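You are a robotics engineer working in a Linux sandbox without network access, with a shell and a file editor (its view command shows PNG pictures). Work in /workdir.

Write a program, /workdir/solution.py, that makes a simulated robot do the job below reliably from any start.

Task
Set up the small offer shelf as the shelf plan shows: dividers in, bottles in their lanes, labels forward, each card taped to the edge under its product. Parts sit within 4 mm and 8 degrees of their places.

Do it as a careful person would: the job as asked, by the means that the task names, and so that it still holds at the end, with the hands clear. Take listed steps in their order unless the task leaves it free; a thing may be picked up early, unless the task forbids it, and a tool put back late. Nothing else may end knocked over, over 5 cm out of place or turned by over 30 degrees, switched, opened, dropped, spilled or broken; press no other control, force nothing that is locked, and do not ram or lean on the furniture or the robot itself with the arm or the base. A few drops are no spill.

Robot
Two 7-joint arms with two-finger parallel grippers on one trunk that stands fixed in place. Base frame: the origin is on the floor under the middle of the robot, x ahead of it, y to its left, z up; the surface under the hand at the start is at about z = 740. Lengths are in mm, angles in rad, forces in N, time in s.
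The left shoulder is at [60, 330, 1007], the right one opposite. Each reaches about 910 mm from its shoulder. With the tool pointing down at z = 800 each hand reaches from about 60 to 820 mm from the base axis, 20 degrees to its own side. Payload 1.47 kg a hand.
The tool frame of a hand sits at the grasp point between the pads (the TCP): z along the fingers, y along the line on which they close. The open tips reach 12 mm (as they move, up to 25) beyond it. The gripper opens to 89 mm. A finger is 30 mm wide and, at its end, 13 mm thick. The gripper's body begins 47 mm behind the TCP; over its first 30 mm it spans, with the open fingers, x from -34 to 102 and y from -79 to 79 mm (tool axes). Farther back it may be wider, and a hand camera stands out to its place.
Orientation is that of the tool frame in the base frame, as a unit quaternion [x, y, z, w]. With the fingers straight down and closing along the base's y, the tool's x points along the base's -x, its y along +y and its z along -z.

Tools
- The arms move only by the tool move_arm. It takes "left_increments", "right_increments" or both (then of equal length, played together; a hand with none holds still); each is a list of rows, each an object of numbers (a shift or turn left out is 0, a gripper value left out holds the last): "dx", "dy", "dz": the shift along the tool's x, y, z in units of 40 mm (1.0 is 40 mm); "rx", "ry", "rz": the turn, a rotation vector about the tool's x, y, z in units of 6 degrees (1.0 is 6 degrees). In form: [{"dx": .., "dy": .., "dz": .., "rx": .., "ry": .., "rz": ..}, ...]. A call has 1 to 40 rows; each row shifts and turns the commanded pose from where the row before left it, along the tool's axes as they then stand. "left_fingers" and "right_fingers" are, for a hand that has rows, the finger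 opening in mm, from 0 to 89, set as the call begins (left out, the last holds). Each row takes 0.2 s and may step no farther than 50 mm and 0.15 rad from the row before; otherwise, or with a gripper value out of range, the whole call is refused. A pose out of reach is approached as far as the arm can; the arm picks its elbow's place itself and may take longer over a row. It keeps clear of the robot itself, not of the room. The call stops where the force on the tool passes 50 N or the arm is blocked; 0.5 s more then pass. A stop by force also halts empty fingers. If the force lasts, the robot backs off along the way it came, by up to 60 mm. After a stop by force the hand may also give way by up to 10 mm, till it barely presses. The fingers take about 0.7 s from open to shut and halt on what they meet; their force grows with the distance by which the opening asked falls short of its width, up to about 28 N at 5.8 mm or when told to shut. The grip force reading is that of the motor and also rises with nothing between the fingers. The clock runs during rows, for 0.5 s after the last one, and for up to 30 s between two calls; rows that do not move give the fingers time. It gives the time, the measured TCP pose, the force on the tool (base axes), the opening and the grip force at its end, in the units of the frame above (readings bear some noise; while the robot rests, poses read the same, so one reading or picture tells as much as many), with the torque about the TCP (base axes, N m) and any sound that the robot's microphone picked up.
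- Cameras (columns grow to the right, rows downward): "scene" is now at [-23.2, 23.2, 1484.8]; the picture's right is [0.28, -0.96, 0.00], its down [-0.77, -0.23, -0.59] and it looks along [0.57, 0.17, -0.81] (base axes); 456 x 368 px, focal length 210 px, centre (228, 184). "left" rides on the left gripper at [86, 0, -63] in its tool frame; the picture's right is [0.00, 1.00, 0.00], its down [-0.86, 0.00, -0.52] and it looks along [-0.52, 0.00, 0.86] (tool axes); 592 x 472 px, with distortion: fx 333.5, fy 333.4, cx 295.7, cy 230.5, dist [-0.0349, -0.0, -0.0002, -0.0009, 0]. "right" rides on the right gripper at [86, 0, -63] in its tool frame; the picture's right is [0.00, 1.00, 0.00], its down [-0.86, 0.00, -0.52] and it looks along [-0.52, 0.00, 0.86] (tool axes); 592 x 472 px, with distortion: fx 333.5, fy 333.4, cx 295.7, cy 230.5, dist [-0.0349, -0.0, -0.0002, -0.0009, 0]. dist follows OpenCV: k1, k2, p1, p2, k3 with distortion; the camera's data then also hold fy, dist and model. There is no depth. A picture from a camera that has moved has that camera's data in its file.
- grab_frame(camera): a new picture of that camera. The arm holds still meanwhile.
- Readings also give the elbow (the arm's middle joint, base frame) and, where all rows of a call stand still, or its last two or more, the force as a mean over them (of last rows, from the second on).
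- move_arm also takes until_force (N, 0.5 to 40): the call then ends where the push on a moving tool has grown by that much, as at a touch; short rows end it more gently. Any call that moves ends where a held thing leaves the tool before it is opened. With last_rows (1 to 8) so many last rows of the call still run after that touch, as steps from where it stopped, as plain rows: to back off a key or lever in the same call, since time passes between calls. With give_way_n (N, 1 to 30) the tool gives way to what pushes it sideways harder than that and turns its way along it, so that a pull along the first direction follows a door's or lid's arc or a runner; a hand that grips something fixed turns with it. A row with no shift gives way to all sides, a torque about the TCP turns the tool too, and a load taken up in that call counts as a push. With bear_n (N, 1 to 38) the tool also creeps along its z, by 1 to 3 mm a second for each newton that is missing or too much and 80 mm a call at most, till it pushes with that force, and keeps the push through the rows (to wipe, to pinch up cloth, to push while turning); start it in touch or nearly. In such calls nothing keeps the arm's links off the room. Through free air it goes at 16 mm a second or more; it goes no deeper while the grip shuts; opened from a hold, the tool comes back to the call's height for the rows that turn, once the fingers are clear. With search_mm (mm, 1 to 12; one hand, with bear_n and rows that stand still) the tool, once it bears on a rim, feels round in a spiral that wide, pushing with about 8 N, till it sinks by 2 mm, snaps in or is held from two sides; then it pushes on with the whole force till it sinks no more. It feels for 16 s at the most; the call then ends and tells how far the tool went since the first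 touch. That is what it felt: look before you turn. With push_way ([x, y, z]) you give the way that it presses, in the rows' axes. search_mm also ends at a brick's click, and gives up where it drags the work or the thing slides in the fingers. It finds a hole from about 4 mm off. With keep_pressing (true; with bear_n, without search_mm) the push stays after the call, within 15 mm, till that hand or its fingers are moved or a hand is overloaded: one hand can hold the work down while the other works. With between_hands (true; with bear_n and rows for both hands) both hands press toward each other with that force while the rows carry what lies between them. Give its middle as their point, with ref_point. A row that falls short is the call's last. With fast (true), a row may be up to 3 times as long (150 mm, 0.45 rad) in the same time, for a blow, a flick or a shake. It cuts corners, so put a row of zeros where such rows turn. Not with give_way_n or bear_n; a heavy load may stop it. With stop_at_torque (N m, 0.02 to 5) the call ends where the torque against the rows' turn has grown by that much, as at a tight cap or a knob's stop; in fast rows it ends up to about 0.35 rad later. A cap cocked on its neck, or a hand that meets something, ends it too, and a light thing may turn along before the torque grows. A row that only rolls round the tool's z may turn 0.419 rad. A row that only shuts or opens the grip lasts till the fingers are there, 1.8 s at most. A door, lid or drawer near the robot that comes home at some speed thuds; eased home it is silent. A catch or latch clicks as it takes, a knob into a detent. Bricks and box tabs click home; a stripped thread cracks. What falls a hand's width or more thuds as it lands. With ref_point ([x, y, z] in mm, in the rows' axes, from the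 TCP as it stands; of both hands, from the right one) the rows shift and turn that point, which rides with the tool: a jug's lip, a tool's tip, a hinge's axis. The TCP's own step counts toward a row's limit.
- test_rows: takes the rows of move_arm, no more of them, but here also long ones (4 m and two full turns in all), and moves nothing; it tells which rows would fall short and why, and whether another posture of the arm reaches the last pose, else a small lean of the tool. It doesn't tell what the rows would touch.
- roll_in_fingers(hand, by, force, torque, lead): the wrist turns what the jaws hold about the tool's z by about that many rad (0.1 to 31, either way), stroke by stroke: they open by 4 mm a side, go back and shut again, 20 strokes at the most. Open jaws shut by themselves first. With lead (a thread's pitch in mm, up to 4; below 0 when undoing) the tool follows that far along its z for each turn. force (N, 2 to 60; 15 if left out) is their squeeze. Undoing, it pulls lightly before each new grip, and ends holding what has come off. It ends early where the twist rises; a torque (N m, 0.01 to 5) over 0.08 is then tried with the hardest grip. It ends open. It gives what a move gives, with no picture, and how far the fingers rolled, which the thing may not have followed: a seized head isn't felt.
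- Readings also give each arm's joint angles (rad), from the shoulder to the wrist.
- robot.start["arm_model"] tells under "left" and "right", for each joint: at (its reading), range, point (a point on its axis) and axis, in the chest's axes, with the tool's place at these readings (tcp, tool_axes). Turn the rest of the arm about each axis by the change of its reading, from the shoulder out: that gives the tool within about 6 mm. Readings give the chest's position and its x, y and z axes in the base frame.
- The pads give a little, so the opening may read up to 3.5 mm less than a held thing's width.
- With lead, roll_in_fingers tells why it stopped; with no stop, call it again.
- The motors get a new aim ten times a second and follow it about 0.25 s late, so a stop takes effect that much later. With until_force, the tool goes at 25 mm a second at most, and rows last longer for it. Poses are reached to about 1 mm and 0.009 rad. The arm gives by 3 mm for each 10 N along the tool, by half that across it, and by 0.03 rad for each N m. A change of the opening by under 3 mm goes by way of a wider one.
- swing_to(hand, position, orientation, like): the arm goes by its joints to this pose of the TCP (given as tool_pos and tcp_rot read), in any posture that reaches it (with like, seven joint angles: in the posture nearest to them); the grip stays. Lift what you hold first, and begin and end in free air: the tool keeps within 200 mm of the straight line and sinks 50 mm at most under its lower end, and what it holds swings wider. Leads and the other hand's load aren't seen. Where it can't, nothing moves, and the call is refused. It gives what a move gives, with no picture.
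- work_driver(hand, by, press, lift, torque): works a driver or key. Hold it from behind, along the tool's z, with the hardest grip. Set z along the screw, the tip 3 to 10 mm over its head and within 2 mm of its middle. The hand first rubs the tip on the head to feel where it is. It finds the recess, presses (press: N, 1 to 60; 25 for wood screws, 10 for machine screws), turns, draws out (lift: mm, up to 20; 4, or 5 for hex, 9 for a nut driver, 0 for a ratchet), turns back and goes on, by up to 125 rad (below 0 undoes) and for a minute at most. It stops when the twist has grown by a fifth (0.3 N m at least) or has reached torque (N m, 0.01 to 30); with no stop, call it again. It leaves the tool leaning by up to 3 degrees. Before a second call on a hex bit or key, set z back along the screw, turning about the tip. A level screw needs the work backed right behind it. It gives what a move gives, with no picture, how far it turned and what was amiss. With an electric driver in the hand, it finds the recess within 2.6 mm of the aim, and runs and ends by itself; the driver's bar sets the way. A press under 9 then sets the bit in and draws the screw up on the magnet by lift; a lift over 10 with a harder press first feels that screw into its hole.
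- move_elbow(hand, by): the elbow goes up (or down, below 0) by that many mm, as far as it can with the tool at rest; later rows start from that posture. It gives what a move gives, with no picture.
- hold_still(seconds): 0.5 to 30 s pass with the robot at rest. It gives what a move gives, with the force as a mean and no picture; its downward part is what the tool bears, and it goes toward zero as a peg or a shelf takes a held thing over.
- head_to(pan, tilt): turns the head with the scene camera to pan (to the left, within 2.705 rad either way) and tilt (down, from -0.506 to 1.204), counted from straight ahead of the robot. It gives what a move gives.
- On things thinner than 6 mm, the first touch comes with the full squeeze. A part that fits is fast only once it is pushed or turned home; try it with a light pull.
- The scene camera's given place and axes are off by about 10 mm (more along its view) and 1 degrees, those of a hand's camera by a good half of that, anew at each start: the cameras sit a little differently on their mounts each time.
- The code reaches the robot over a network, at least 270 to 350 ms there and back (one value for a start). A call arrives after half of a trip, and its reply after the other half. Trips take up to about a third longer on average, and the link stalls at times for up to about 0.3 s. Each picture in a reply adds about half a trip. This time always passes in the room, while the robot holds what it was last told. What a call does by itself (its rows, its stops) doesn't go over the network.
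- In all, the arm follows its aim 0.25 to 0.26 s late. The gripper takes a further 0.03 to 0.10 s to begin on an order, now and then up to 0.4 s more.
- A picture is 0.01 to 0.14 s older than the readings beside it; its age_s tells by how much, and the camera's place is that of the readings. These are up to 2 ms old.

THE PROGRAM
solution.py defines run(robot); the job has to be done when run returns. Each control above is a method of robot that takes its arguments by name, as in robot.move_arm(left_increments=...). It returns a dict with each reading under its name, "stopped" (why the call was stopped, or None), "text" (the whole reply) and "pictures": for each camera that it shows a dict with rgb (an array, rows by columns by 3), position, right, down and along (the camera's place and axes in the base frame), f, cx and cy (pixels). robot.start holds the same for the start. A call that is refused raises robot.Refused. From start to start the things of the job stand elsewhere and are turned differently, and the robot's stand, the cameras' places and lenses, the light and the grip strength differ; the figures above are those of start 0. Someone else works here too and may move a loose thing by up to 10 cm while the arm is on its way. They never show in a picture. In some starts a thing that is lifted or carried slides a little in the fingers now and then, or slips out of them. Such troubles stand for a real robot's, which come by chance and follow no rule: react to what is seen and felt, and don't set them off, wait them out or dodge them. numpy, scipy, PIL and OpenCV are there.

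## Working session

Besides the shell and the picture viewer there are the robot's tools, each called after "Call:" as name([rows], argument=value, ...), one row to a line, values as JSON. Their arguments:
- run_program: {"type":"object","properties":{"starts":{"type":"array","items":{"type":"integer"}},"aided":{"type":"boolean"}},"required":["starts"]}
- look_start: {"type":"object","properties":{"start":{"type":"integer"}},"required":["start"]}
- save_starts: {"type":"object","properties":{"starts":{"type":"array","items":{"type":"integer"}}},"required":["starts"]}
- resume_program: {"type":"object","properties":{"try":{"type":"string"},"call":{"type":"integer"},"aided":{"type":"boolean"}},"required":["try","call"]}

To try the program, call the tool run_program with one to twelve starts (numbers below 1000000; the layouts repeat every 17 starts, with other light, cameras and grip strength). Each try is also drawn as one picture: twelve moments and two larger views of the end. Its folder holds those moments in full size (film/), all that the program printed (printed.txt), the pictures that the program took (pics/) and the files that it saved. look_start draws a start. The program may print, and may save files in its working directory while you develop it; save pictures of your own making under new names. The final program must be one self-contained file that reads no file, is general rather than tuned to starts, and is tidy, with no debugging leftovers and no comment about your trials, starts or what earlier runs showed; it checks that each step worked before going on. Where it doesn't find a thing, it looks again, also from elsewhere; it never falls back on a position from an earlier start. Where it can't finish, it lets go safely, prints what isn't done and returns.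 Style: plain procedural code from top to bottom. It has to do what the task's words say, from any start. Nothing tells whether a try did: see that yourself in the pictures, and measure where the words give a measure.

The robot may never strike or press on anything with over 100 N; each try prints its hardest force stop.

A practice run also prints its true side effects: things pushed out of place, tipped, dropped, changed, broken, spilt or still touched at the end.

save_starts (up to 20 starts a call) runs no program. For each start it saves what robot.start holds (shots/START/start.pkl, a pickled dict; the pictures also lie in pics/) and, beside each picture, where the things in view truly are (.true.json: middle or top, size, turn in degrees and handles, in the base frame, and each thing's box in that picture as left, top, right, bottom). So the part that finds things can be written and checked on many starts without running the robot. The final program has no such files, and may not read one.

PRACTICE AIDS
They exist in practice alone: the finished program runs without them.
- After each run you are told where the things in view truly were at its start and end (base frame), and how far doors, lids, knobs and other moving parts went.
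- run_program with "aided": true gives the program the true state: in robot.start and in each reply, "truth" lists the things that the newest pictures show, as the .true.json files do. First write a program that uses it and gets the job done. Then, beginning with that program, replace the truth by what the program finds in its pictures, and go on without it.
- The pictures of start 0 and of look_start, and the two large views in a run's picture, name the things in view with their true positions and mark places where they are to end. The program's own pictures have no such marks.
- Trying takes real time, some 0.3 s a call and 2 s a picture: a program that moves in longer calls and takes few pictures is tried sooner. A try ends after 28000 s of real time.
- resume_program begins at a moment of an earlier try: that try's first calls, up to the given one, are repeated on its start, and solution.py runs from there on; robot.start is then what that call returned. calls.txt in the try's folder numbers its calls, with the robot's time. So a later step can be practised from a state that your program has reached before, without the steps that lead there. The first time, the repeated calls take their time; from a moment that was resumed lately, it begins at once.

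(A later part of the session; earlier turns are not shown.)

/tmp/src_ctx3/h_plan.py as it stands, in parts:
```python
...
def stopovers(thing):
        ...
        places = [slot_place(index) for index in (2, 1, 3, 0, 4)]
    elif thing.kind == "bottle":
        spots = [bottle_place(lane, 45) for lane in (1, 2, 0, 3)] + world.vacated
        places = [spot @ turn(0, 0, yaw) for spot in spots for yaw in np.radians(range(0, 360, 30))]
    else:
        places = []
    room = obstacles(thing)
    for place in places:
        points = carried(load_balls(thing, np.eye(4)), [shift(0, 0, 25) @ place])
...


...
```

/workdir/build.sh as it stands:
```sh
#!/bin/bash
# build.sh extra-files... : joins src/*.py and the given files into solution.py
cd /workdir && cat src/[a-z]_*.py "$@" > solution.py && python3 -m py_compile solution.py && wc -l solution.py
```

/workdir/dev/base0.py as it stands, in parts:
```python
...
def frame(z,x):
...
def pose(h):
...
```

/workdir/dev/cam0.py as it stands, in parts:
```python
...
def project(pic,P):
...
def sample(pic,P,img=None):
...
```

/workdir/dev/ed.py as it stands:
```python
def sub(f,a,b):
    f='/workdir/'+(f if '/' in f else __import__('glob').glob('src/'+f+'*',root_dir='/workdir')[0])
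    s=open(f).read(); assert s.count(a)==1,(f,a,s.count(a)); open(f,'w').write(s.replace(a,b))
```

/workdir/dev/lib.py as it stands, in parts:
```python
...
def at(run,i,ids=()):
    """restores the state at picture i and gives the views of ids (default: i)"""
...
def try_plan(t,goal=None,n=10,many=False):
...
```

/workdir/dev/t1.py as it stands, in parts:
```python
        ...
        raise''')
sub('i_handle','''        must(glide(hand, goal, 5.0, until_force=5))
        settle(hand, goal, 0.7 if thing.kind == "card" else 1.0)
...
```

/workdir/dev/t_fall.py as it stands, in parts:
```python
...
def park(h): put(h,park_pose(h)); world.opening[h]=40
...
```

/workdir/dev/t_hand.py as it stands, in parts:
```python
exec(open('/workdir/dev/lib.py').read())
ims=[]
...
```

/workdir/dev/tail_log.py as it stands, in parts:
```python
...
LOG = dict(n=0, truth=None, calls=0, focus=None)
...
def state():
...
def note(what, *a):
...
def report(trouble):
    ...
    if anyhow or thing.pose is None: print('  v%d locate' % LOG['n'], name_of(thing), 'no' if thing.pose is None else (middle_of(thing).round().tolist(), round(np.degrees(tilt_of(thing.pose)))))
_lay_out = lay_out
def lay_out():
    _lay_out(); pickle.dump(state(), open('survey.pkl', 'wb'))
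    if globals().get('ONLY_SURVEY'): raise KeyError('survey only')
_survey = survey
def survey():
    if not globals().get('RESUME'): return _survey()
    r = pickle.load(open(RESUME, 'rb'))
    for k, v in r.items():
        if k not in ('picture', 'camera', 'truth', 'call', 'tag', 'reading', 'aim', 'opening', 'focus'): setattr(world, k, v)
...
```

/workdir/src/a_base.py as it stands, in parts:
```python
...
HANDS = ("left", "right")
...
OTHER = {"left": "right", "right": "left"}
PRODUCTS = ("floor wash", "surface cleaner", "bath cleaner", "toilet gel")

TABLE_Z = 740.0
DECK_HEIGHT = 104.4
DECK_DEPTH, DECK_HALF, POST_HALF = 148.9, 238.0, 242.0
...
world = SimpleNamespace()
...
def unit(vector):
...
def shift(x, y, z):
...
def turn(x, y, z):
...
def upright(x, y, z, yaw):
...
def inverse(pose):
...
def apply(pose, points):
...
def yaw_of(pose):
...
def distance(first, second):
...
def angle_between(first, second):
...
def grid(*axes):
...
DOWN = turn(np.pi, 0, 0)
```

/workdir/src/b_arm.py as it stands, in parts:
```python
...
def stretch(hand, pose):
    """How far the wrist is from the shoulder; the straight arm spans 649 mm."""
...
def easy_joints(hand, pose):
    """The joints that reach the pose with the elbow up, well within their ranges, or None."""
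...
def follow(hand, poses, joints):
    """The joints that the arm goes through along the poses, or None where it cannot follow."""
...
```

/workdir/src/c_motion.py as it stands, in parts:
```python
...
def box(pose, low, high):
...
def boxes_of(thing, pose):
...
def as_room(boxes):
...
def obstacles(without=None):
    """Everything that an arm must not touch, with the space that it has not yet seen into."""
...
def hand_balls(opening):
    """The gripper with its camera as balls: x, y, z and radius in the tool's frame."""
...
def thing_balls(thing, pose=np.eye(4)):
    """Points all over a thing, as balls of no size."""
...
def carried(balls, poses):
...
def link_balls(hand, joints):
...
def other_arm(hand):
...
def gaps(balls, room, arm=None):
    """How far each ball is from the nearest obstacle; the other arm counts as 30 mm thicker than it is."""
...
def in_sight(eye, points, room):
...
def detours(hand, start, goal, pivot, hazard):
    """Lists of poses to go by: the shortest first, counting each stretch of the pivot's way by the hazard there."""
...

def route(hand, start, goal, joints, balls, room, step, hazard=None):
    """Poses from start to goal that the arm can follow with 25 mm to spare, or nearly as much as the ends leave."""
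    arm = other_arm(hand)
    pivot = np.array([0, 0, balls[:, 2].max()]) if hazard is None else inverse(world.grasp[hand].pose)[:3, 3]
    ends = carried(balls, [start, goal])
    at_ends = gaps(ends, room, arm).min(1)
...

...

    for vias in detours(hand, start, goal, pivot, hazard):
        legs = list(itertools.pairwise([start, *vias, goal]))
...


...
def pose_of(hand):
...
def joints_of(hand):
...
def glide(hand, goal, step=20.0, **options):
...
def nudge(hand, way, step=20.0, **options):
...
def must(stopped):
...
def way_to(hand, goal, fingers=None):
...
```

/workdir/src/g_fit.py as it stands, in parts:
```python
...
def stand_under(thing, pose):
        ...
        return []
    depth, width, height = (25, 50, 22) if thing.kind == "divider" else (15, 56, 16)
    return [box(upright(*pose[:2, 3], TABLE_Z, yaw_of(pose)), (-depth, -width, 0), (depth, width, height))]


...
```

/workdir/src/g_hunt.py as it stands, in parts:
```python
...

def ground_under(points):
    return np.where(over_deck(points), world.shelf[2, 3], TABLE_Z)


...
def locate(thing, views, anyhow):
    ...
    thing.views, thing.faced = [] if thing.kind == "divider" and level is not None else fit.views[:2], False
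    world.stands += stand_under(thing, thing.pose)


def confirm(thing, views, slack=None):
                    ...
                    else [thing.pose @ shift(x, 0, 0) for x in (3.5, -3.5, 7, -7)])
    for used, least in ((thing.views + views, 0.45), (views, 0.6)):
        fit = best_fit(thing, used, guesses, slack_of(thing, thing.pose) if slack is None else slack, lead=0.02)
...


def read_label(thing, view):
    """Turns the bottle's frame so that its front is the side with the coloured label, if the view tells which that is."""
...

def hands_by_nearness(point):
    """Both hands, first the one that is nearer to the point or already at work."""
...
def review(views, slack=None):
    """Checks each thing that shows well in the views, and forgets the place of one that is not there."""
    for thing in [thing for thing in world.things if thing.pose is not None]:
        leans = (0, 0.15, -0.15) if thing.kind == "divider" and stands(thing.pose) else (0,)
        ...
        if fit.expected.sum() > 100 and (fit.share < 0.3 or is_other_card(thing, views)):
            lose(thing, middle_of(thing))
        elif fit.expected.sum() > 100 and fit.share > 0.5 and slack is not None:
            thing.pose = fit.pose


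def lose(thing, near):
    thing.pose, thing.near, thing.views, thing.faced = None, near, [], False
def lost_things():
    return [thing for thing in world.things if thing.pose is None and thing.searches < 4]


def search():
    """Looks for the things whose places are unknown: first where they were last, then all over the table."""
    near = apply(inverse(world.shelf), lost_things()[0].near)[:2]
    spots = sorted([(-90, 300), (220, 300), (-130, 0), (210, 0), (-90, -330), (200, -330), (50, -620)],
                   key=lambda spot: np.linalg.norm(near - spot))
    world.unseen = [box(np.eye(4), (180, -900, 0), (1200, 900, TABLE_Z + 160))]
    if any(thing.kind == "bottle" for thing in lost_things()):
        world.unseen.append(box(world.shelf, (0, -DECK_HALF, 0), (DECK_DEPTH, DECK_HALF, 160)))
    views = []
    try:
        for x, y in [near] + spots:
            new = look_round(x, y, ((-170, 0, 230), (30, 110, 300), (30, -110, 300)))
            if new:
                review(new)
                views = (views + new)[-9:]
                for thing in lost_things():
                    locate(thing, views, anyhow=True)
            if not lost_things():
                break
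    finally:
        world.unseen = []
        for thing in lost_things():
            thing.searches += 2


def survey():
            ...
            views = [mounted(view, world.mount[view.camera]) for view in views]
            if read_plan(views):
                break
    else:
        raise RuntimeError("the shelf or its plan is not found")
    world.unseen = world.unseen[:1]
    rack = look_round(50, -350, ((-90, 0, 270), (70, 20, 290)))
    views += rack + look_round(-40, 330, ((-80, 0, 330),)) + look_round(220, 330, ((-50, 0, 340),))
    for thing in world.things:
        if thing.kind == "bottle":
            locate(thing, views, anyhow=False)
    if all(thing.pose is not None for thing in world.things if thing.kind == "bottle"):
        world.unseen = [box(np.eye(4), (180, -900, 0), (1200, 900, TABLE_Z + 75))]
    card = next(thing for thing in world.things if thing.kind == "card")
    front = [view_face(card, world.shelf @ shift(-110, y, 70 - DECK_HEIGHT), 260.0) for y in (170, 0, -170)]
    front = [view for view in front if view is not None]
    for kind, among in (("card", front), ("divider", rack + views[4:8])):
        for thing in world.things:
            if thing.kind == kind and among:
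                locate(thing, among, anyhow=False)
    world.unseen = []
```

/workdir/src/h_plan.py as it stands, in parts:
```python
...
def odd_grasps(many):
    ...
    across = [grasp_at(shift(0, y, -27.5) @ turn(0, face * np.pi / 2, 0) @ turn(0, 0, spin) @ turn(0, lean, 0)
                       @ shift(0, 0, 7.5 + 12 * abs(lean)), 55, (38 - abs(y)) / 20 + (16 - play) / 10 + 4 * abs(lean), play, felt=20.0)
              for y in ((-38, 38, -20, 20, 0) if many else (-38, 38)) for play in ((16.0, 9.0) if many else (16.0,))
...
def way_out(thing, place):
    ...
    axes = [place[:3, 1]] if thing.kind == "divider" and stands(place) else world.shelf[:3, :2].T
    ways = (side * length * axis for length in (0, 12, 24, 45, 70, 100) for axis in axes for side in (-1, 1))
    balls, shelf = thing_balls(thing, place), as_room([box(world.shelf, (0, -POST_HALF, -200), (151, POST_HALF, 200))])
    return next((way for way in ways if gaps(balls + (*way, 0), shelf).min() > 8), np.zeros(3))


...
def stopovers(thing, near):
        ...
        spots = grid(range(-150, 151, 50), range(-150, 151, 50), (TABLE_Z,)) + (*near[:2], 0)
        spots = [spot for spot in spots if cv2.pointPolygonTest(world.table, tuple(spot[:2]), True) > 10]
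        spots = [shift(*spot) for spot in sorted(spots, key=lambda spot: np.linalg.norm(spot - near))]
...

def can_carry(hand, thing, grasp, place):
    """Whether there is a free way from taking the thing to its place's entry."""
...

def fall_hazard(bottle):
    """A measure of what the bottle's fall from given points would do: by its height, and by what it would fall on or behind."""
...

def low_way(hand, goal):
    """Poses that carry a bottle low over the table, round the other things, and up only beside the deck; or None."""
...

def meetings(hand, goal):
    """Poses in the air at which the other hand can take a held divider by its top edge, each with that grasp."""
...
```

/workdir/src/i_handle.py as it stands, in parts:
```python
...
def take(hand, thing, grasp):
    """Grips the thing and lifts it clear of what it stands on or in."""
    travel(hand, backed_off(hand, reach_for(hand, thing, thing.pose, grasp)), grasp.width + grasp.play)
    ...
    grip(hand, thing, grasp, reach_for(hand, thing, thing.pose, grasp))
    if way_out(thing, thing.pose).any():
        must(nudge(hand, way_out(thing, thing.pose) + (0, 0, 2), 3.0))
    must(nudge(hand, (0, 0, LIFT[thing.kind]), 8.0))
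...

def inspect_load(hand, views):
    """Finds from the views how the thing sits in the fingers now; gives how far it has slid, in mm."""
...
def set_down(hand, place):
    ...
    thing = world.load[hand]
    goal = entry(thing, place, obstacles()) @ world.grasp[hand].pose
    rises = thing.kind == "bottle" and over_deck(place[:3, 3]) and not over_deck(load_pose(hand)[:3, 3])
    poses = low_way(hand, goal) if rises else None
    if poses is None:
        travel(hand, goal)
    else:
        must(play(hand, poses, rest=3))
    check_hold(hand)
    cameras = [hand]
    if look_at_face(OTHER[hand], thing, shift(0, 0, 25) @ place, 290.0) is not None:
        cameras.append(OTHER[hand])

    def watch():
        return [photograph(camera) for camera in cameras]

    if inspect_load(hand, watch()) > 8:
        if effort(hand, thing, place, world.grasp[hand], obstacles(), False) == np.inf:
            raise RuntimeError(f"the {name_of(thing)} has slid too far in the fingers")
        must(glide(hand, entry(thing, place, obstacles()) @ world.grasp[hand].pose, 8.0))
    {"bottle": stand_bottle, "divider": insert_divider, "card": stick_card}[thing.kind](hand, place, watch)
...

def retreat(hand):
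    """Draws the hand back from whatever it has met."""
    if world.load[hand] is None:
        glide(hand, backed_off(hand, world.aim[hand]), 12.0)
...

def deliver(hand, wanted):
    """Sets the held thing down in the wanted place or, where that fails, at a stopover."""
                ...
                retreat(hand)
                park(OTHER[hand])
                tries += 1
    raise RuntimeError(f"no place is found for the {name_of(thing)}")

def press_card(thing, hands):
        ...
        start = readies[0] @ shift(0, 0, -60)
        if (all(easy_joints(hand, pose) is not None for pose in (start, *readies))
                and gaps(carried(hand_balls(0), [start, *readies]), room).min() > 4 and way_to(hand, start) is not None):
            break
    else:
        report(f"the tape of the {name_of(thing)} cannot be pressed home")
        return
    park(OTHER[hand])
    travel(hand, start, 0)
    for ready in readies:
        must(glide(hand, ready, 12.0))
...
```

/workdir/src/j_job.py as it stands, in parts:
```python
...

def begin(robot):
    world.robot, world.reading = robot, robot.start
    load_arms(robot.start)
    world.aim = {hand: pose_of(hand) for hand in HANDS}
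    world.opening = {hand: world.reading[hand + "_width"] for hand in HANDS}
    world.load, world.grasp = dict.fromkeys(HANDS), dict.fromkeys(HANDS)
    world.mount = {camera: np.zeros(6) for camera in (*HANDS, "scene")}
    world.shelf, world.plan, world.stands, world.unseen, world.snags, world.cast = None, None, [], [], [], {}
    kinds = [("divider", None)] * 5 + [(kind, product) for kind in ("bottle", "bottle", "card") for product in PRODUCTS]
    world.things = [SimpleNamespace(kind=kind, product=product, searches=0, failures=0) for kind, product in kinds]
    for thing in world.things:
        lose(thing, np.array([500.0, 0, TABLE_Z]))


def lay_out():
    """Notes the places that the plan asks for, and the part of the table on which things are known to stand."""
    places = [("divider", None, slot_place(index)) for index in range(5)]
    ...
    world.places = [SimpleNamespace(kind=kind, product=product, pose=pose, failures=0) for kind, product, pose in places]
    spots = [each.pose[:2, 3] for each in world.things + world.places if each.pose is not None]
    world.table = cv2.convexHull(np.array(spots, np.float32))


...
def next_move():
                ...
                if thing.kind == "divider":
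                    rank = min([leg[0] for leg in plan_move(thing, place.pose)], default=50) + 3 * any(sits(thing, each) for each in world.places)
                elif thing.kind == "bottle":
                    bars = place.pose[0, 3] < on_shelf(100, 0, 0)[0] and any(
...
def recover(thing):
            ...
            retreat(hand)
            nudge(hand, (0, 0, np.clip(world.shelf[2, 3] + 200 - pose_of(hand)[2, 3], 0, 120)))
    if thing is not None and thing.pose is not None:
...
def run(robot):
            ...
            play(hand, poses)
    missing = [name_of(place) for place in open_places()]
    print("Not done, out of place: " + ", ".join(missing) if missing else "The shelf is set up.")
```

```bash
cd /workdir; cp -r src dev/src_ctx8_start; cat > /tmp/e.py <<'E'
exec(open('/workdir/dev/ed.py').read())
# ---- labels
s=open('/workdir/src/g_hunt.py').read()
a=s.index('def read_label'); b=s.index('def hands_by_nearness')
s=s[:a]+'''def label_way(thing, pose, view):
    """1 if the coloured label is on the front of a bottle at that pose, -1 if it is on its back, 0 if the view does not tell.

    The front label has bold, coloured dots where the back label is an even grey.
    """
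    eye = apply(inverse(pose), view.eye) - (0, 0, 60)
    side = 1 if eye[0] > 0 else -1
    spots = apply(pose, on_label(side, range(-13, 14), range(37, 73)))
    pixels = project(view, spots)
    shown = (sample(view.clear, pixels) > 0.99) & in_sight(view.eye, spots, screens(view, thing))
    if abs(eye[0]) < 0.35 * np.linalg.norm(eye) or shown.mean() < 0.97:
        return 0
    patch = cv2.GaussianBlur(sample(view.rgb, pixels).reshape(27, 36, 3) + 4, (0, 0), 1.3)
    contrast = np.median(np.abs(np.log(patch / np.median(patch, 1, keepdims=True))).mean((1, 2)))
    tints = (patch / patch.mean(2, keepdims=True))[:, 14:31].reshape(-1, 3)
    gaudy = np.ptp(tints, axis=1).mean() + 3 * np.linalg.norm(tints.std(0))
    if contrast > 0.075 and gaudy > 0.35:
        return -side
    return side if contrast < 0.07 and gaudy < 0.35 else 0


def read_label(thing, view):
    """Turns the bottle's frame so that its front is the side with the coloured label, if the view tells which that is."""
    way = label_way(thing, thing.pose, view)
    thing.faced = thing.faced or way != 0
    if way < 0:
        thing.pose = thing.pose @ turn(0, 0, np.pi)


'''+s[b:]
open('/workdir/src/g_hunt.py','w').write(s)
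sub('g_hunt','((thing.views + views, 0.45), (views, 0.6))','((thing.views + views, 0.5), (views, 0.72))')
sub('i_handle','''    cameras = [hand]
    if look_at_face(OTHER[hand], thing, shift(0, 0, 25) @ place, 290.0) is not None:
        cameras.append(OTHER[hand])

    def watch():
        return [photograph(camera) for camera in cameras]

    if inspect_load(hand, watch()) > 8:
        if effort(hand, thing, place, world.grasp[hand], obstacles(), False) == np.inf:
            raise RuntimeError(f"the {name_of(thing)} has slid too far in the fingers")
''','''    beside = look_at_face(OTHER[hand], thing, shift(0, 0, 25) @ place, 290.0)

    def watch():
        return [photograph(camera) for camera in (hand, OTHER[hand])[:1 + (beside is not None)]]

    slid = inspect_load(hand, [photograph(hand)] + [beside] * (beside is not None))
    if thing.kind == "bottle" and beside is not None and label_way(thing, load_pose(hand), beside) < 0:
        world.grasp[hand].pose = turn(0, 0, np.pi) @ world.grasp[hand].pose
        raise RuntimeError(f"the {name_of(thing)} shows its back")
    if slid > 8:
        if effort(hand, thing, place, world.grasp[hand], obstacles(), False) == np.inf:
            raise RuntimeError(f"the {name_of(thing)} has slid too far in the fingers")
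''')
# ---- survey and search
sub('g_hunt','''def search():
    """Looks for the things whose places are unknown: first where they were last, then all over the table."""
    near = apply(inverse(world.shelf), lost_things()[0].near)[:2]
    spots = sorted([(-90, 300), (220, 300), (-130, 0), (210, 0), (-90, -330), (200, -330), (50, -620)],
                   key=lambda spot: np.linalg.norm(near - spot))
    world.unseen = [box(np.eye(4), (180, -900, 0), (1200, 900, TABLE_Z + 160))]
    if any(thing.kind == "bottle" for thing in lost_things()):
        world.unseen.append(box(world.shelf, (0, -DECK_HALF, 0), (DECK_DEPTH, DECK_HALF, 160)))
    views = []
    try:
        for x, y in [near] + spots:
            new = look_round(x, y, ((-170, 0, 230), (30, 110, 300), (30, -110, 300)))
            if new:
                review(new)
                views = (views + new)[-9:]
                for thing in lost_things():
                    locate(thing, views, anyhow=True)
            if not lost_things():
                break
    finally:
        world.unseen = []
        for thing in lost_things():
            thing.searches += 2
''','''def unseen_space():
    """The space in which the things whose places are unknown may stand."""
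    height = 160 if any(thing.kind == "bottle" for thing in lost_things()) else 75
    return [box(np.eye(4), (180, -900, 0), (1200, 900, TABLE_Z + height)),
            box(world.shelf, (0, -DECK_HALF, 0), (DECK_DEPTH, DECK_HALF, height))]


def look_for_cards(spots):
    """Views from the front of cards that may stand on the table at these spots of the shelf's frame."""
    card = next(thing for thing in world.things if thing.kind == "card")
    views = [view_face(card, world.shelf @ shift(x, y, 70 - DECK_HEIGHT), 260.0) for x, y in spots]
    return [view for view in views if view is not None]


def search(things):
    """Looks for things whose places are unknown: first where they were last, then all over the table."""
    near = apply(inverse(world.shelf), things[0].near)[:2]
    spots = sorted([(-90, 300), (220, 300), (-130, 0), (210, 0), (-90, -330), (200, -330), (50, -620)],
                   key=lambda spot: np.linalg.norm(near - spot))
    views = []
    try:
        for x, y in [near] + spots:
            things = [thing for thing in things if thing.pose is None]
            if not things:
                break
            world.unseen = unseen_space()
            new = look_round(x, y, ((-170, 0, 230), (30, 110, 300), (30, -110, 300)))
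            if x < 0 and any(thing.kind == "card" for thing in things):
                new += look_for_cards([(x, y - 60), (x, y + 60)])
            if new:
                things += review(new)
                views = (views + new)[-9:]
                for thing in things:
                    locate(thing, views, anyhow=True)
    finally:
        world.unseen = []
        for thing in things:
            thing.searches += thing.pose is None
''')
sub('g_hunt','thing.searches < 4','thing.searches < 3')
sub('g_hunt','''    """Checks each thing that shows well in the views, and forgets the place of one that is not there."""
''','''    """Checks each thing that shows well in the views; forgets the places of those that are not there, and gives them."""
    gone = []
''')
sub('g_hunt','''            lose(thing, middle_of(thing))
        elif fit.expected.sum() > 100 and fit.share > 0.5 and slack is not None:
            thing.pose = fit.pose
''','''            lose(thing, middle_of(thing))
            gone.append(thing)
        elif fit.expected.sum() > 100 and fit.share > 0.5 and slack is not None:
            thing.pose = fit.pose
    return gone
''')
s=open('/workdir/src/g_hunt.py').read()
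a=s.index('    rack = look_round(50, -350')
s=s[:a]+'''    rack = look_round(50, -350, ((-90, 0, 270), (70, 20, 290)))
    views += rack + look_round(-40, 330, ((-80, -60, 330), (50, 60, 330))) + look_round(220, 330, ((-50, 0, 340),))
    bottles, dividers, cards = ([thing for thing in world.things if thing.kind == kind] for kind in ("bottle", "divider", "card"))
    for thing in bottles:
        locate(thing, views, anyhow=False)
    for thing in dividers:
        locate(thing, rack + views[4:8], anyhow=False)
    search(bottles)
    world.unseen = unseen_space()[:1]
    views += look_for_cards((-110, y) for y in (170, 0, -170))
    for thing in cards:
        locate(thing, views[-3:], anyhow=False)
    world.unseen = []
'''
open('/workdir/src/g_hunt.py','w').write(s)
sub('j_job','''                search()''','''                search(lost_things())''')
sub('j_job','''lose(thing, np.array([500.0, 0, TABLE_Z]))''','''lose(thing, np.array([450.0, {"divider": -350, "bottle": 300, "card": 0}[thing.kind], TABLE_Z]))''')
E
python3 /tmp/e.py; grep -n "def thing_balls" -A5 src/c_motion.py; grep -n "world.plan is None" src/*.py
```

```text
69:def thing_balls(thing, pose=np.eye(4)):
70-    """Points all over a thing, as balls of no size."""
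71-    points = [apply(middle, grid((-1, 1), (-1, 0, 1), (-1, -0.3, 0.3, 1)) * half) for middle, half in boxes_of(thing, pose)]
72-    return np.pad(np.vstack(points), ((0, 0), (0, 1)))
73-
74-
src/c_motion.py:28:    found = [] if world.plan is None else [box(world.plan, (-3, -213, -34), (60, 213, 270))]
```

```bash
cd /workdir; cat > /tmp/e.py <<'E'
exec(open('/workdir/dev/ed.py').read())
sub('c_motion','''    points = [apply(middle, grid((-1, 1), (-1, 0, 1), (-1, -0.3, 0.3, 1)) * half) for middle, half in boxes_of(thing, pose)]
    return np.pad(np.vstack(points), ((0, 0), (0, 1)))
''','''    if thing.kind == "bottle":
        points = rings(tuple((z, 18.7, 27.3) for z in range(0, 116, 23)) + CAP[:2])[::5]
    else:
        middle, half = boxes_of(thing, np.eye(4))[0]
        points = apply(middle, grid((-1, 1), np.linspace(-1, 1, 5), np.linspace(-1, 1, 4)) * half)
    return np.pad(apply(pose, points), ((0, 0), (0, 1)))
''')
sub('h_plan','''    ways = (side * length * axis for length in (0, 12, 24, 45, 70, 100) for axis in axes for side in (-1, 1))
    balls, shelf = thing_balls(thing, place), as_room([box(world.shelf, (0, -POST_HALF, -200), (151, POST_HALF, 200))])
    return next((way for way in ways if gaps(balls + (*way, 0), shelf).min() > 8), np.zeros(3))
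''','''    ways = (side * length * axis for length in (0, 5, 10, 15, 22, 32, 45, 70, 100) for axis in axes for side in (-1, 1))
    balls, shelf = thing_balls(thing, place), as_room([box(world.shelf, (0, -POST_HALF, -200), (151, POST_HALF, 200))])
    return next((way for way in ways if gaps(balls + (*way, 0), shelf).min() > 7), np.zeros(3))
''')
# route: a cap on the tries
sub('c_motion','def route(hand, start, goal, joints, balls, room, step, hazard=None):','def route(hand, start, goal, joints, balls, room, step, hazard=None, pivot=None):')
sub('c_motion','''    pivot = np.array([0, 0, balls[:, 2].max()]) if hazard is None else inverse(world.grasp[hand].pose)[:3, 3]
''','''    pivot = np.array([0, 0, balls[:, 2].max()]) if pivot is None else pivot
''')
sub('c_motion','''    for vias in detours(hand, start, goal, pivot, hazard):''','''    for vias in itertools.islice(detours(hand, start, goal, pivot, hazard), 400):''')
s=open('/workdir/src/h_plan.py').read()
a=s.index('def can_carry'); b=s.index('def fall_hazard')
s=s[:a]+s[b:]
a=s.index('def low_way'); b=s.index('def meetings')
s=s[:a]+'''def low_way(hand, bottle, grasp, start, goal, joints, balls, room):
    """Poses that carry a bottle low over the table, round the other things, and up only beside the deck; or None."""
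    arm, foot, hazard = other_arm(hand), inverse(grasp.pose)[:3, 3], fall_hazard(bottle)
    steps = grid(range(-405, 406, 15), range(-405, 406, 15), (0,))
    steps = steps[np.argsort(np.linalg.norm(steps, axis=1))]
    poses, spots, end = placed_at(steps, [start]), apply(start, foot) + steps, apply(goal, foot)
    gap = np.concatenate([gaps(carried(balls, part), room, arm).min(1) for part in np.array_split(poses, 20)])
    free = gap >= np.minimum(14, 0.8 * gap[0] + 0.1 * np.maximum(np.linalg.norm(steps, axis=1) - 60, 0))
    free &= [stretch(hand, pose) < max(635, stretch(hand, start) + 1) for pose in poses]
    free &= [over_table(spot, 15) for spot in spots]
    free[0] = True
    poses, spots, tree = poses[free], spots[free], KDTree(steps[free])
    lengths, before = dijkstra(tree.sparse_distance_matrix(tree, 22.0), indices=0, return_predecessors=True)
    raised = np.column_stack([spots[:, :2], np.full(len(spots), end[2])])
    aboard = apply(world.shelf, np.clip(apply(inverse(world.shelf), raised), (25, -220, 0), (75, 220, 200)))
    costs = lengths + sum(np.linalg.norm(last - first, axis=1) * np.mean([hazard(part) for part in np.linspace(first, last, 8)], 0)
                          for first, last in itertools.pairwise([spots, raised, aboard, np.broadcast_to(end, spots.shape)]))
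    ranked = [index for index in np.argsort(costs)[:240] if costs[index] < np.inf]
    for index in dict.fromkeys([*ranked[:32:8], 0, *ranked[60::60]]):
        way = [index]
        while before[way[0]] > 0:
            way.insert(0, before[way[0]])
        track = follow(hand, poses[way], joints)
        if track and (index == 0 or gaps(np.array([link_balls(hand, q) for q in track]), room, arm).min() > 15):
            onward = route(hand, poses[index], goal, track[-1], balls, room, 20.0, hazard, foot)
            if onward is not None:
                return list(poses[way]) + onward
    return None


def carry_way(hand, thing, grasp, start, joints, place):
    """Poses that take the thing in that grasp from the start to its place's entry, or None."""
    room, foot = obstacles(thing), inverse(grasp.pose)[:3, 3]
    balls = np.vstack([hand_balls(grasp.width), thing_balls(thing, inverse(grasp.pose))])
    goal = entry(thing, place, room) @ grasp.pose
    if thing.kind == "bottle" and over_deck(place[:3, 3]) and apply(start, foot)[2] < world.shelf[2, 3]:
        return low_way(hand, thing, grasp, start, goal, joints, balls, room)
    return route(hand, start, goal, joints, balls, room, 20.0)


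def can_carry(hand, thing, grasp, place):
    """Whether there is a free way from taking the thing to its place's entry."""
    start = lift_off(thing, thing.pose) @ reach_for(hand, thing, thing.pose, grasp)
    joints = easy_joints(hand, start)
    return joints is not None and carry_way(hand, thing, grasp, start, joints, place) is not None


'''+s[b:]
s=s.replace("if cv2.pointPolygonTest(world.table, tuple(spot[:2]), True) > 10]","if over_table(spot, -10)]")
open('/workdir/src/h_plan.py','w').write(s)
sub('i_handle','''    goal = entry(thing, place, obstacles()) @ world.grasp[hand].pose
    rises = thing.kind == "bottle" and over_deck(place[:3, 3]) and not over_deck(load_pose(hand)[:3, 3])
    poses = low_way(hand, goal) if rises else None
    if poses is None:
        travel(hand, goal)
''','''    poses = carry_way(hand, thing, world.grasp[hand], world.aim[hand], joints_of(hand), place)
    if poses is None:
        travel(hand, entry(thing, place, obstacles()) @ world.grasp[hand].pose)
''')
sub('g_hunt','''def ground_under(points):''','''def over_table(point, margin):
    """Whether the point lies within the margin of the part of the table on which things have been seen."""
    return cv2.pointPolygonTest(world.table, tuple(point[:2]), True) > -margin


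def ground_under(points):''')
sub('g_hunt','''    world.stands += stand_under(thing, thing.pose)
''','''    world.stands += stand_under(thing, thing.pose)
    world.table = cv2.convexHull(np.vstack([world.table[:, 0], middle_of(thing)[:2]]).astype(np.float32))
''')
sub('g_hunt','''def survey():
    """Finds the shelf, the cameras' errors, the plan and the things."""
''','''def survey_shelf():
    """Finds the shelf, the cameras' errors and the plan; gives the views that it took."""
''')
sub('g_hunt','''            if read_plan(views):
                break
    else:
        raise RuntimeError("the shelf or its plan is not found")
    world.unseen = world.unseen[:1]
''','''            if read_plan(views):
                return views
    raise RuntimeError("the shelf or its plan is not found")


def survey_things(views):
    """Looks over the table round the shelf for the things that the job needs."""
    world.unseen = world.unseen[:1]
''')
sub('g_hunt','''            new = look_round(x, y, ((-170, 0, 230), (30, 110, 300), (30, -110, 300)))''','''            new = look_round(x, y, apply(turn(0, 0, things[0].searches), ((-170, 0, 230), (30, 110, 300), (30, -110, 300))))''')
sub('j_job','''    """Notes the places that the plan asks for, and the part of the table on which things are known to stand."""''','''    """Notes the places that the plan asks for, and the part of the table under the shelf and the plan."""''')
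sub('j_job','''    spots = [each.pose[:2, 3] for each in world.things + world.places if each.pose is not None]
    world.table = cv2.convexHull(np.array(spots, np.float32))
''','''    corners = [apply(pose, grid((0,), (-213, 213), (0,))) for pose in (world.shelf, world.plan)]
    world.table = cv2.convexHull(np.vstack(corners)[:, :2].astype(np.float32))
''')
sub('j_job','''    begin(robot)
    try:
        survey()
    except RuntimeError as trouble:
        report(trouble)
        print("Not done: nothing was set up.")
        return
    lay_out()
    inspected = False
    for _ in range(70):
        thing = place = None
        try:
            if lost_things():
''','''    begin(robot)
    inspected = False
    for turn_number in range(70):
        thing = place = None
        try:
            if world.plan is None:
                if turn_number == 2:
                    break
                views = survey_shelf()
                lay_out()
                survey_things(views)
            if lost_things():
''')
sub('j_job','''    missing = [name_of(place) for place in open_places()]
''','''    missing = [name_of(each) for each in (world.things if world.plan is None else open_places())]
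''')
sub('j_job','''            nudge(hand, (0, 0, np.clip(world.shelf[2, 3] + 200 - pose_of(hand)[2, 3], 0, 120)))''','''            nudge(hand, (0, 0, np.clip(TABLE_Z + 300 - pose_of(hand)[2, 3], 0, 120)))''')
# cards
sub('i_handle','''    if way_out(thing, thing.pose).any():
''','''    if grasp.skew:
        must(glide(hand, shift(0, 0, 5) @ thing.pose @ shift(-12, 0, 0) @ grasp.pose, 1.5))
    elif way_out(thing, thing.pose).any():
''')
sub('i_handle','''    """Grips the thing and lifts it clear of what it stands on or in."""''','''    """Grips the thing and lifts it clear of what it stands on or in; a card gripped askew is first drawn upright."""''')
sub('i_handle','''        if (all(easy_joints(hand, pose) is not None for pose in (start, *readies))
                and gaps(carried(hand_balls(0), [start, *readies]), room).min() > 4 and way_to(hand, start) is not None):
            break
''','''        if (all(easy_joints(hand, pose) is not None for pose in (start, *readies))
                and gaps(carried(hand_balls(0), [start, *readies]), room).min() > 4):
            park(OTHER[hand])
            if way_to(hand, start) is not None:
                break
''')
sub('i_handle','''    park(OTHER[hand])
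    travel(hand, start, 0)
''','''    travel(hand, start, 0)
''')
sub('dev/tail_log.py','''_lay_out = lay_out
def lay_out():
    _lay_out(); pickle.dump(state(), open('survey.pkl', 'wb'))
    if globals().get('ONLY_SURVEY'): raise KeyError('survey only')
_survey = survey
def survey():
    if not globals().get('RESUME'): return _survey()
    r = pickle.load(open(RESUME, 'rb'))
''','''_survey_things = survey_things
def survey_things(views):
    _survey_things(views); pickle.dump(state(), open('survey.pkl', 'wb'))
    if globals().get('ONLY_SURVEY'): raise KeyError('survey only')
_begin = begin
def begin(robot):
    _begin(robot)
    if not globals().get('RESUME'): return
    r = pickle.load(open(RESUME, 'rb'))
''')
E
python3 /tmp/e.py; cat > /tmp/a.py <<'E'
exec(open('/workdir/dev/lib.py').read())
for run,c,v in (('026_start42',172,57),):
    t=state(run,c,v)
    try_plan(t,n=4)
at('026_start42',130); t=world.things[[x.kind=='card' and x.product=='surface cleaner' for x in world.things].index(True)]
for many in (False,True):
    L=try_plan(t,n=8,many=many); print([(round(l[0],2),l[2].skew,l[2].play) for l in L[:8]])
E
export OMP_NUM_THREADS=1 OPENBLAS_NUM_THREADS=1; python3 /tmp/a.py; cat dev/t_fall.py
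```

```text
bath cleaner bottle [176.8 180.3 -28.2] tilt 0 legs 26 4.2s
   2.41 left 27 [ -1.1   2.  156.5] [ 0.1 -0.2 -1. ] (array([45., 54.,  0.]), 0) True True 2.7s
surface cleaner card [-18.2 107.2 -66.6] tilt 3 legs 0 0.1s
[]
surface cleaner card [-18.2 107.2 -66.6] tilt 3 legs 32 1.4s
   4.88 left 0.9 [ 0.   0.  19.8] [-0. -0. -1.] (array([-0.8, 54. ,  6.8]), 0) True True 0.3s
[(np.float64(4.88), -0.35, 11.0), (np.float64(4.9), -0.35, 11.0), (np.float64(4.9), -0.16, 11.0), (np.float64(4.92), -0.16, 11.0), (np.float64(5.01), -0.25, 11.0), (np.float64(5.03), -0.25, 11.0), (np.float64(5.48), -0.16, 11.0), (np.float64(5.49), -0.16, 11.0)]
exec(open('dev/lib.py').read())
import copy
kind=sys.argv[1]; seeds=[int(x) for x in sys.argv[2:]] if len(sys.argv)>4 else range(int(sys.argv[2]),int(sys.argv[3]))
runs=[r[5:] for r in sorted(glob.glob('runs/02[01]_*'))+sorted(glob.glob('runs/019_*')) if os.path.exists(r+'/survey.pkl')]
def park(h): put(h,park_pose(h)); world.opening[h]=40
def setup(seed):
    rng=np.random.default_rng(seed); run=runs[seed%len(runs)]
    at(run,16); restore(pickle.load(open('runs/%s/survey.pkl'%run,'rb'))); world.snags=[]
    for h in HANDS: park(h)
    world.things=[t for t in world.things if t.pose is not None]
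    k=rng.integers(0,5) if kind=='divider' else rng.integers(5,13)
    used=[]
    order=world.places[:5]+[world.places[5+i] for i in (3,7,2,6,1,5,0,4)]
    for p in order[:k+1]:
        c=[t for t in world.things if (t.kind,t.product)==(p.kind,p.product) and not any(t is u for u in used)]
        if not c: continue
        t=c[rng.integers(len(c))]; used.append(t); home=t.pose; t.pose=p.pose.copy()
    room=as_room(scenery(t)[1:]); balls=thing_balls(t); balls=np.vstack([balls,(balls[::2]+balls[1::2])/2, thing_balls(t)*(0,1,1,1)])
    for _ in range(999):
        u=rng.random()**2.5; xy=home[:2,3]*(1-u)+p.pose[:2,3]*u+rng.normal(size=2)*45
        g=float(ground_under(np.array([*xy,0]))); 
        pose=upright(*xy,g+(2.5 if kind=='divider' else 18.3),rng.random()*6.3)@turn(0,np.pi/2*rng.choice((-1,1)),0)@shift(*-np.array(MIDDLE[kind]))
        if gaps(carried(balls,[shift(0,0,1)@pose]),room).min()>0.5: break
    t.pose=pose
    return run,t,p
def play_out(t,p):
    log=[]
    for n in range(5):
        leg=choose_leg(t,p.pose)
        if leg is None: return False,log
        hand,g,end=leg
        if end is None:
            world.load[hand],world.grasp[hand]=t,g; put(hand,shift(0,0,45)@t.pose@g.pose); world.reading[hand+'_width']=world.opening[hand]=g.width; o=OTHER[hand]
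            for place,g2 in itertools.islice(meetings(hand,p.pose),12):
                if way_to(hand,place@g.pose) is not None: break
            else: world.load[hand]=None; return False,log+['no meeting']
            put(hand,place@g.pose)
            if way_to(o,backed_off(o,place@g2.pose),29) is None: world.load[hand]=None; return False,log+['no way to meeting']
            put(o,place@g2.pose); world.load[hand]=None; world.load[o],world.grasp[o]=t,g2; world.reading[o+'_width']=world.opening[o]=5
            world.opening[hand]=g.width+12; put(hand,backed_off(hand,world.aim[hand]))
            if way_to(hand,park_pose(hand)) is None: world.load[o]=None; return False,log+['no way to park']
            park(hand)
            end=next((e for e in [p.pose,p.pose@turn(0,0,np.pi)]+stopovers(t,p.pose[:3,3]) if effort(o,t,e,g2,obstacles(),False)<np.inf),None)
            ok=end is not None and way_to(o,entry(t,end,obstacles())@g2.pose) is not None
            world.load[o]=None; park(o)
            if not ok: return False,log+['no way after meeting']
            log.append('%s>%s %s %s'%(hand[0],o[0],g.pose[:3,3].round(),g2.pose[:3,3].round()))
        else: log.append('%s w%d %s'%(hand[0],g.width,'stand' if stands(end) else 'lie'))
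        t.pose=end.copy()
        if sits(t,p): return True,log
    return False,log
if __name__=='__main__':
  for seed in seeds:
    run,t,p=setup(seed); pos=apply(inverse(world.shelf),middle_of(t)); ax=(inverse(world.shelf)@t.pose)[:2,2]; t0=time.time()
    ok,log=play_out(t,p); print(seed,run[4:],'OK  ' if ok else 'FAIL',pos.round(),ax,log,'%.0fs'%(time.time()-t0),flush=True)
```

```bash
cd /workdir; cat > /tmp/e.py <<'E'
exec(open('/workdir/dev/ed.py').read())
sub('g_fit','''    depth, width, height = (25, 50, 22) if thing.kind == "divider" else (15, 56, 16)
    return [box(upright(*pose[:2, 3], TABLE_Z, yaw_of(pose)), (-depth, -width, 0), (depth, width, height))]
''','''    parts = ((25, 50, 8), (8.5, 41, 22)) if thing.kind == "divider" else ((15, 56, 16),)
    foot = upright(*pose[:2, 3], TABLE_Z, yaw_of(pose))
    return [box(foot, (-depth, -width, 0), (depth, width, height)) for depth, width, height in parts]
''')
sub('h_plan','play, felt=20.0)','play, felt=9.0)')
sub('h_plan','''def meetings(hand, goal):''','''def laid_flat(thing, spot):
    """The pose of a fallen thing if it lay flat, with its middle over the spot."""
    axis = int(thing.kind == "bottle" and abs(thing.pose[2, 1]) > abs(thing.pose[2, 0]))
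    up = thing.pose[:3, axis] * np.copysign(1, thing.pose[2, axis])
    pose = turn(*Rotation.align_vectors([(0, 0, 1)], [up])[0].as_rotvec()) @ thing.pose
    height = ground_under(spot) + boxes_of(thing, pose)[0][1][axis]
    return shift(*(*spot[:2], height) - apply(pose, MIDDLE[thing.kind])) @ pose


def slides(thing):
    """Level shifts along which a fallen thing is free to slide, first those after which it is easiest to grip."""
    room, middle, found = obstacles(thing), middle_of(thing), []
    options = list(itertools.product(HANDS, odd_grasps(False) if thing.kind == "divider" else grasps(thing, False)))
    balls = thing_balls(thing, shift(0, 0, 2.5) @ thing.pose)
    for length, angle in itertools.product((30, 55, 85, 120), np.radians(range(0, 360, 15))):
        way = length * np.array([np.cos(angle), np.sin(angle), 0])
        buried = (gaps(carried(balls, placed_at(np.linspace(0, way, length // 4), [np.eye(4)])), room) <= 0).sum(1)
        flat = laid_flat(thing, middle + way)
        if (buried.max() == buried[0] and over_table(middle + way, 45) and over_deck(middle + way) == (middle[2] > world.shelf[2, 3])
                and gaps(thing_balls(thing, shift(0, 0, 6) @ flat), room).min() > 2):
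            headroom = gaps(np.append(apply(flat, MIDDLE[thing.kind]) + (0, 0, 90), 0), room)
            found.append((min(costs_at(thing, flat, options, True).min(), 5) - headroom / 40 + length / 100, way))
    return [way for _, way in sorted(found, key=lambda each: each[0])]


def drags(thing):
    """Ways to slide a fallen thing under the shut fingertips, best first: the hand, its pose at the touch, and the shift."""
    room, middle, tips = obstacles(thing), middle_of(thing), hand_balls(0)
    tips[:, 2] = np.minimum(tips[:, 2], 12)
    spots = grid((0,), (0, -22, 22, -40, 40), (-27.5, -14, -41)) if thing.kind == "divider" else grid((0,), (0,), (60, 35, 90))
    spots = apply(thing.pose, spots) + (0, 0, laid_flat(thing, middle)[2] @ (*MIDDLE[thing.kind], 1) - ground_under(middle))
    leans = [np.zeros(3)] + [size * np.array([np.cos(way), np.sin(way), 0]) for size in (0.35, 0.7) for way in np.arange(8) * np.pi / 4]
    tools = [(np.linalg.norm(lean), turn(*lean) @ turn(0, 0, spin) @ DOWN @ shift(0, 0, -25 - 14 * np.linalg.norm(lean)))
             for lean in leans for spin in np.radians(range(0, 360, 30))]
    touches = [(lean, spot - middle, shift(*spot) @ tool) for spot in spots for lean, tool in tools]
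    touches = [each for each in touches if gaps(carried(tips, [each[2], each[2] @ shift(0, 0, -35)]), room).min() > 3
               and all(distance(each[2], snag) > 10 or angle_between(each[2], snag) > 0.25 for snag in world.snags)]
    for way in slides(thing)[:24]:
        sunk = laid_flat(thing, middle + way)[2] @ (*MIDDLE[thing.kind], 1) - middle[2]
        moves = placed_at(np.vstack([np.linspace(0, way, 6), way + (0, 0, sunk)]), [np.eye(4)])
        for _, _, pose in sorted(touches, key=lambda each: 2 * each[0] + np.linalg.norm(each[1]) / 30 - each[1] @ unit(way) / 40):
            if gaps(carried(tips, moves @ pose), room).min() > 3:
                hand = next((hand for hand in hands_by_nearness(middle)
                             if all(easy_joints(hand, each) is not None for each in moves[[0, -1]] @ pose)), None)
                if hand is not None:
                    yield hand, pose, way
                    break


def meetings(hand, goal):''')
sub('i_handle','''def inspect_load(hand, views):''','''def drag(thing):
    """Slides a fallen thing that cannot be gripped out into the open, where it is looked for anew. False if it cannot."""
    for hand, pose, way in itertools.islice(drags(thing), 6):
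        park(OTHER[hand])
        if way_to(hand, backed_off(hand, pose), 0) is not None:
            break
    else:
        return False
    note("drag", hand, pose[:3, 3], pose[:3, 2], way)
    travel(hand, backed_off(hand, pose), 0)
    world.snags.append(pose)
    must(glide(hand, pose @ shift(0, 0, -20)))
    if glide(hand, pose @ shift(0, 0, 12), 2.0, until_force=3):
        nudge(hand, way, 3.0, bear_n=5, push_way=(-pose[2, :3]).tolist())
        world.aim[hand] = pose_of(hand)
    lose(thing, middle_of(thing) + way)
    rise(hand)
    return True


def inspect_load(hand, views):''')
sub('i_handle','''def deliver(hand, wanted):''','''def rise(hand):
    """Takes the empty hand back, and up above everything on the table."""
    retreat(hand)
    nudge(hand, (0, 0, np.clip(TABLE_Z + 300 - pose_of(hand)[2, 3], 0, 120)))


def deliver(hand, wanted):''')
sub('j_job','''            retreat(hand)
            nudge(hand, (0, 0, np.clip(TABLE_Z + 300 - pose_of(hand)[2, 3], 0, 120)))
''','''            rise(hand)
''')
sub('j_job','''    if leg is None:
        return False
''','''    if leg is None:
        return thing.kind != "card" and not stands(thing.pose) and drag(thing)
''')
sub('j_job','''                    rank = min([leg[0] for leg in plan_move(thing, place.pose)], default=50) + 3 * any(sits(thing, each) for each in world.places)
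''','''                    rank = (min([leg[0] for leg in plan_move(thing, place.pose)], default=20)
                            + 3 * any(sits(thing, each) for each in world.places) - 30 * (z > -20 and not stands(thing.pose)))
''')
E
python3 /tmp/e.py; cat > dev/x_drop.py <<'E'


# ---- development only: lets things fall on purpose, to practise the recovery
DROP = dict(rng=None, n=0, armed=False)
_carry_way, _play, _set_down, _next_move = carry_way, play, set_down, next_move
def set_down(hand, place):
    if DROP['rng'] is None: DROP['rng'] = np.random.default_rng(int(abs(world.shelf[0, 3] * 1000)) + SEED)
    t = world.load[hand]
    fresh = not getattr(t, 'dropped', 0)
    DROP['armed'] = t.kind == KIND and fresh and DROP['n'] < MOST and DROP['rng'].random() < CHANCE
    return _set_down(hand, place)
def play(hand, poses, fingers=None, rest=2, **options):
    if DROP['armed'] and world.load[hand] is not None:
        DROP['armed'] = False; DROP['n'] += 1; t = world.load[hand]; t.dropped = 1
        k = int(DROP['rng'].random() ** POWER * len(poses))
        if KIND == 'bottle':
            up = [i for i, p in enumerate(poses) if (p @ inverse(world.grasp[hand].pose))[2, 3] > TABLE_Z + 60]
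            k = int(DROP['rng'].choice(up)) if up else k
        _play(hand, poses[:k], None, 0 if k else 1)
        print('DROP c%d' % LOG['calls'], name_of(t), apply(inverse(world.shelf), load_pose(hand)[:3, 3]).round(), k, len(poses))
        _play(hand, poses[k:k + 2], world.grasp[hand].width + 9, 3)
        raise RuntimeError('dropped on purpose')
    return _play(hand, poses, fingers, rest, **options)
def next_move():
    t, p = _next_move()
    if t is not None and t.kind not in KINDS: raise KeyError('enough; open: %s' % [name_of(p) for p in open_places() if p.kind in KINDS])
    return t, p
_holds = holds
def holds(hand):
    return _holds(hand) and world.opening[hand] < 1
E
cat > /tmp/cfg.py <<'E'
KIND, KINDS, CHANCE, MOST, POWER, SEED = 'divider', ('divider',), 0.6, 3, 1.5, 0
E
cat > /tmp/a.py <<'E'
exec(open('/workdir/dev/lib.py').read())
t=state('026_start35',187,58)
fix=[]
for P,h in world.stands:
    if h[0]==25: fix+=stand_under(t,upright(*P[:2,3],803,yaw_of(P)))
    else: fix.append((P,h))
world.stands=fix; world.snags=[]
try_plan(t,many=True)
t0=time.time()
for k,(h,p,w) in zip(range(4),drags(t)): print(h,p[:3,3]-middle_of(t),p[:3,2],w,time.time()-t0)
E
export OMP_NUM_THREADS=1 OPENBLAS_NUM_THREADS=1; python3 /tmp/a.py; ./build.sh dev/tail_log.py dev/x_drop.py /tmp/cfg.py
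```

```text
divider [  60.2 -345.4  -85.3] tilt 71 legs 0 1.0s
2219 solution.py
```

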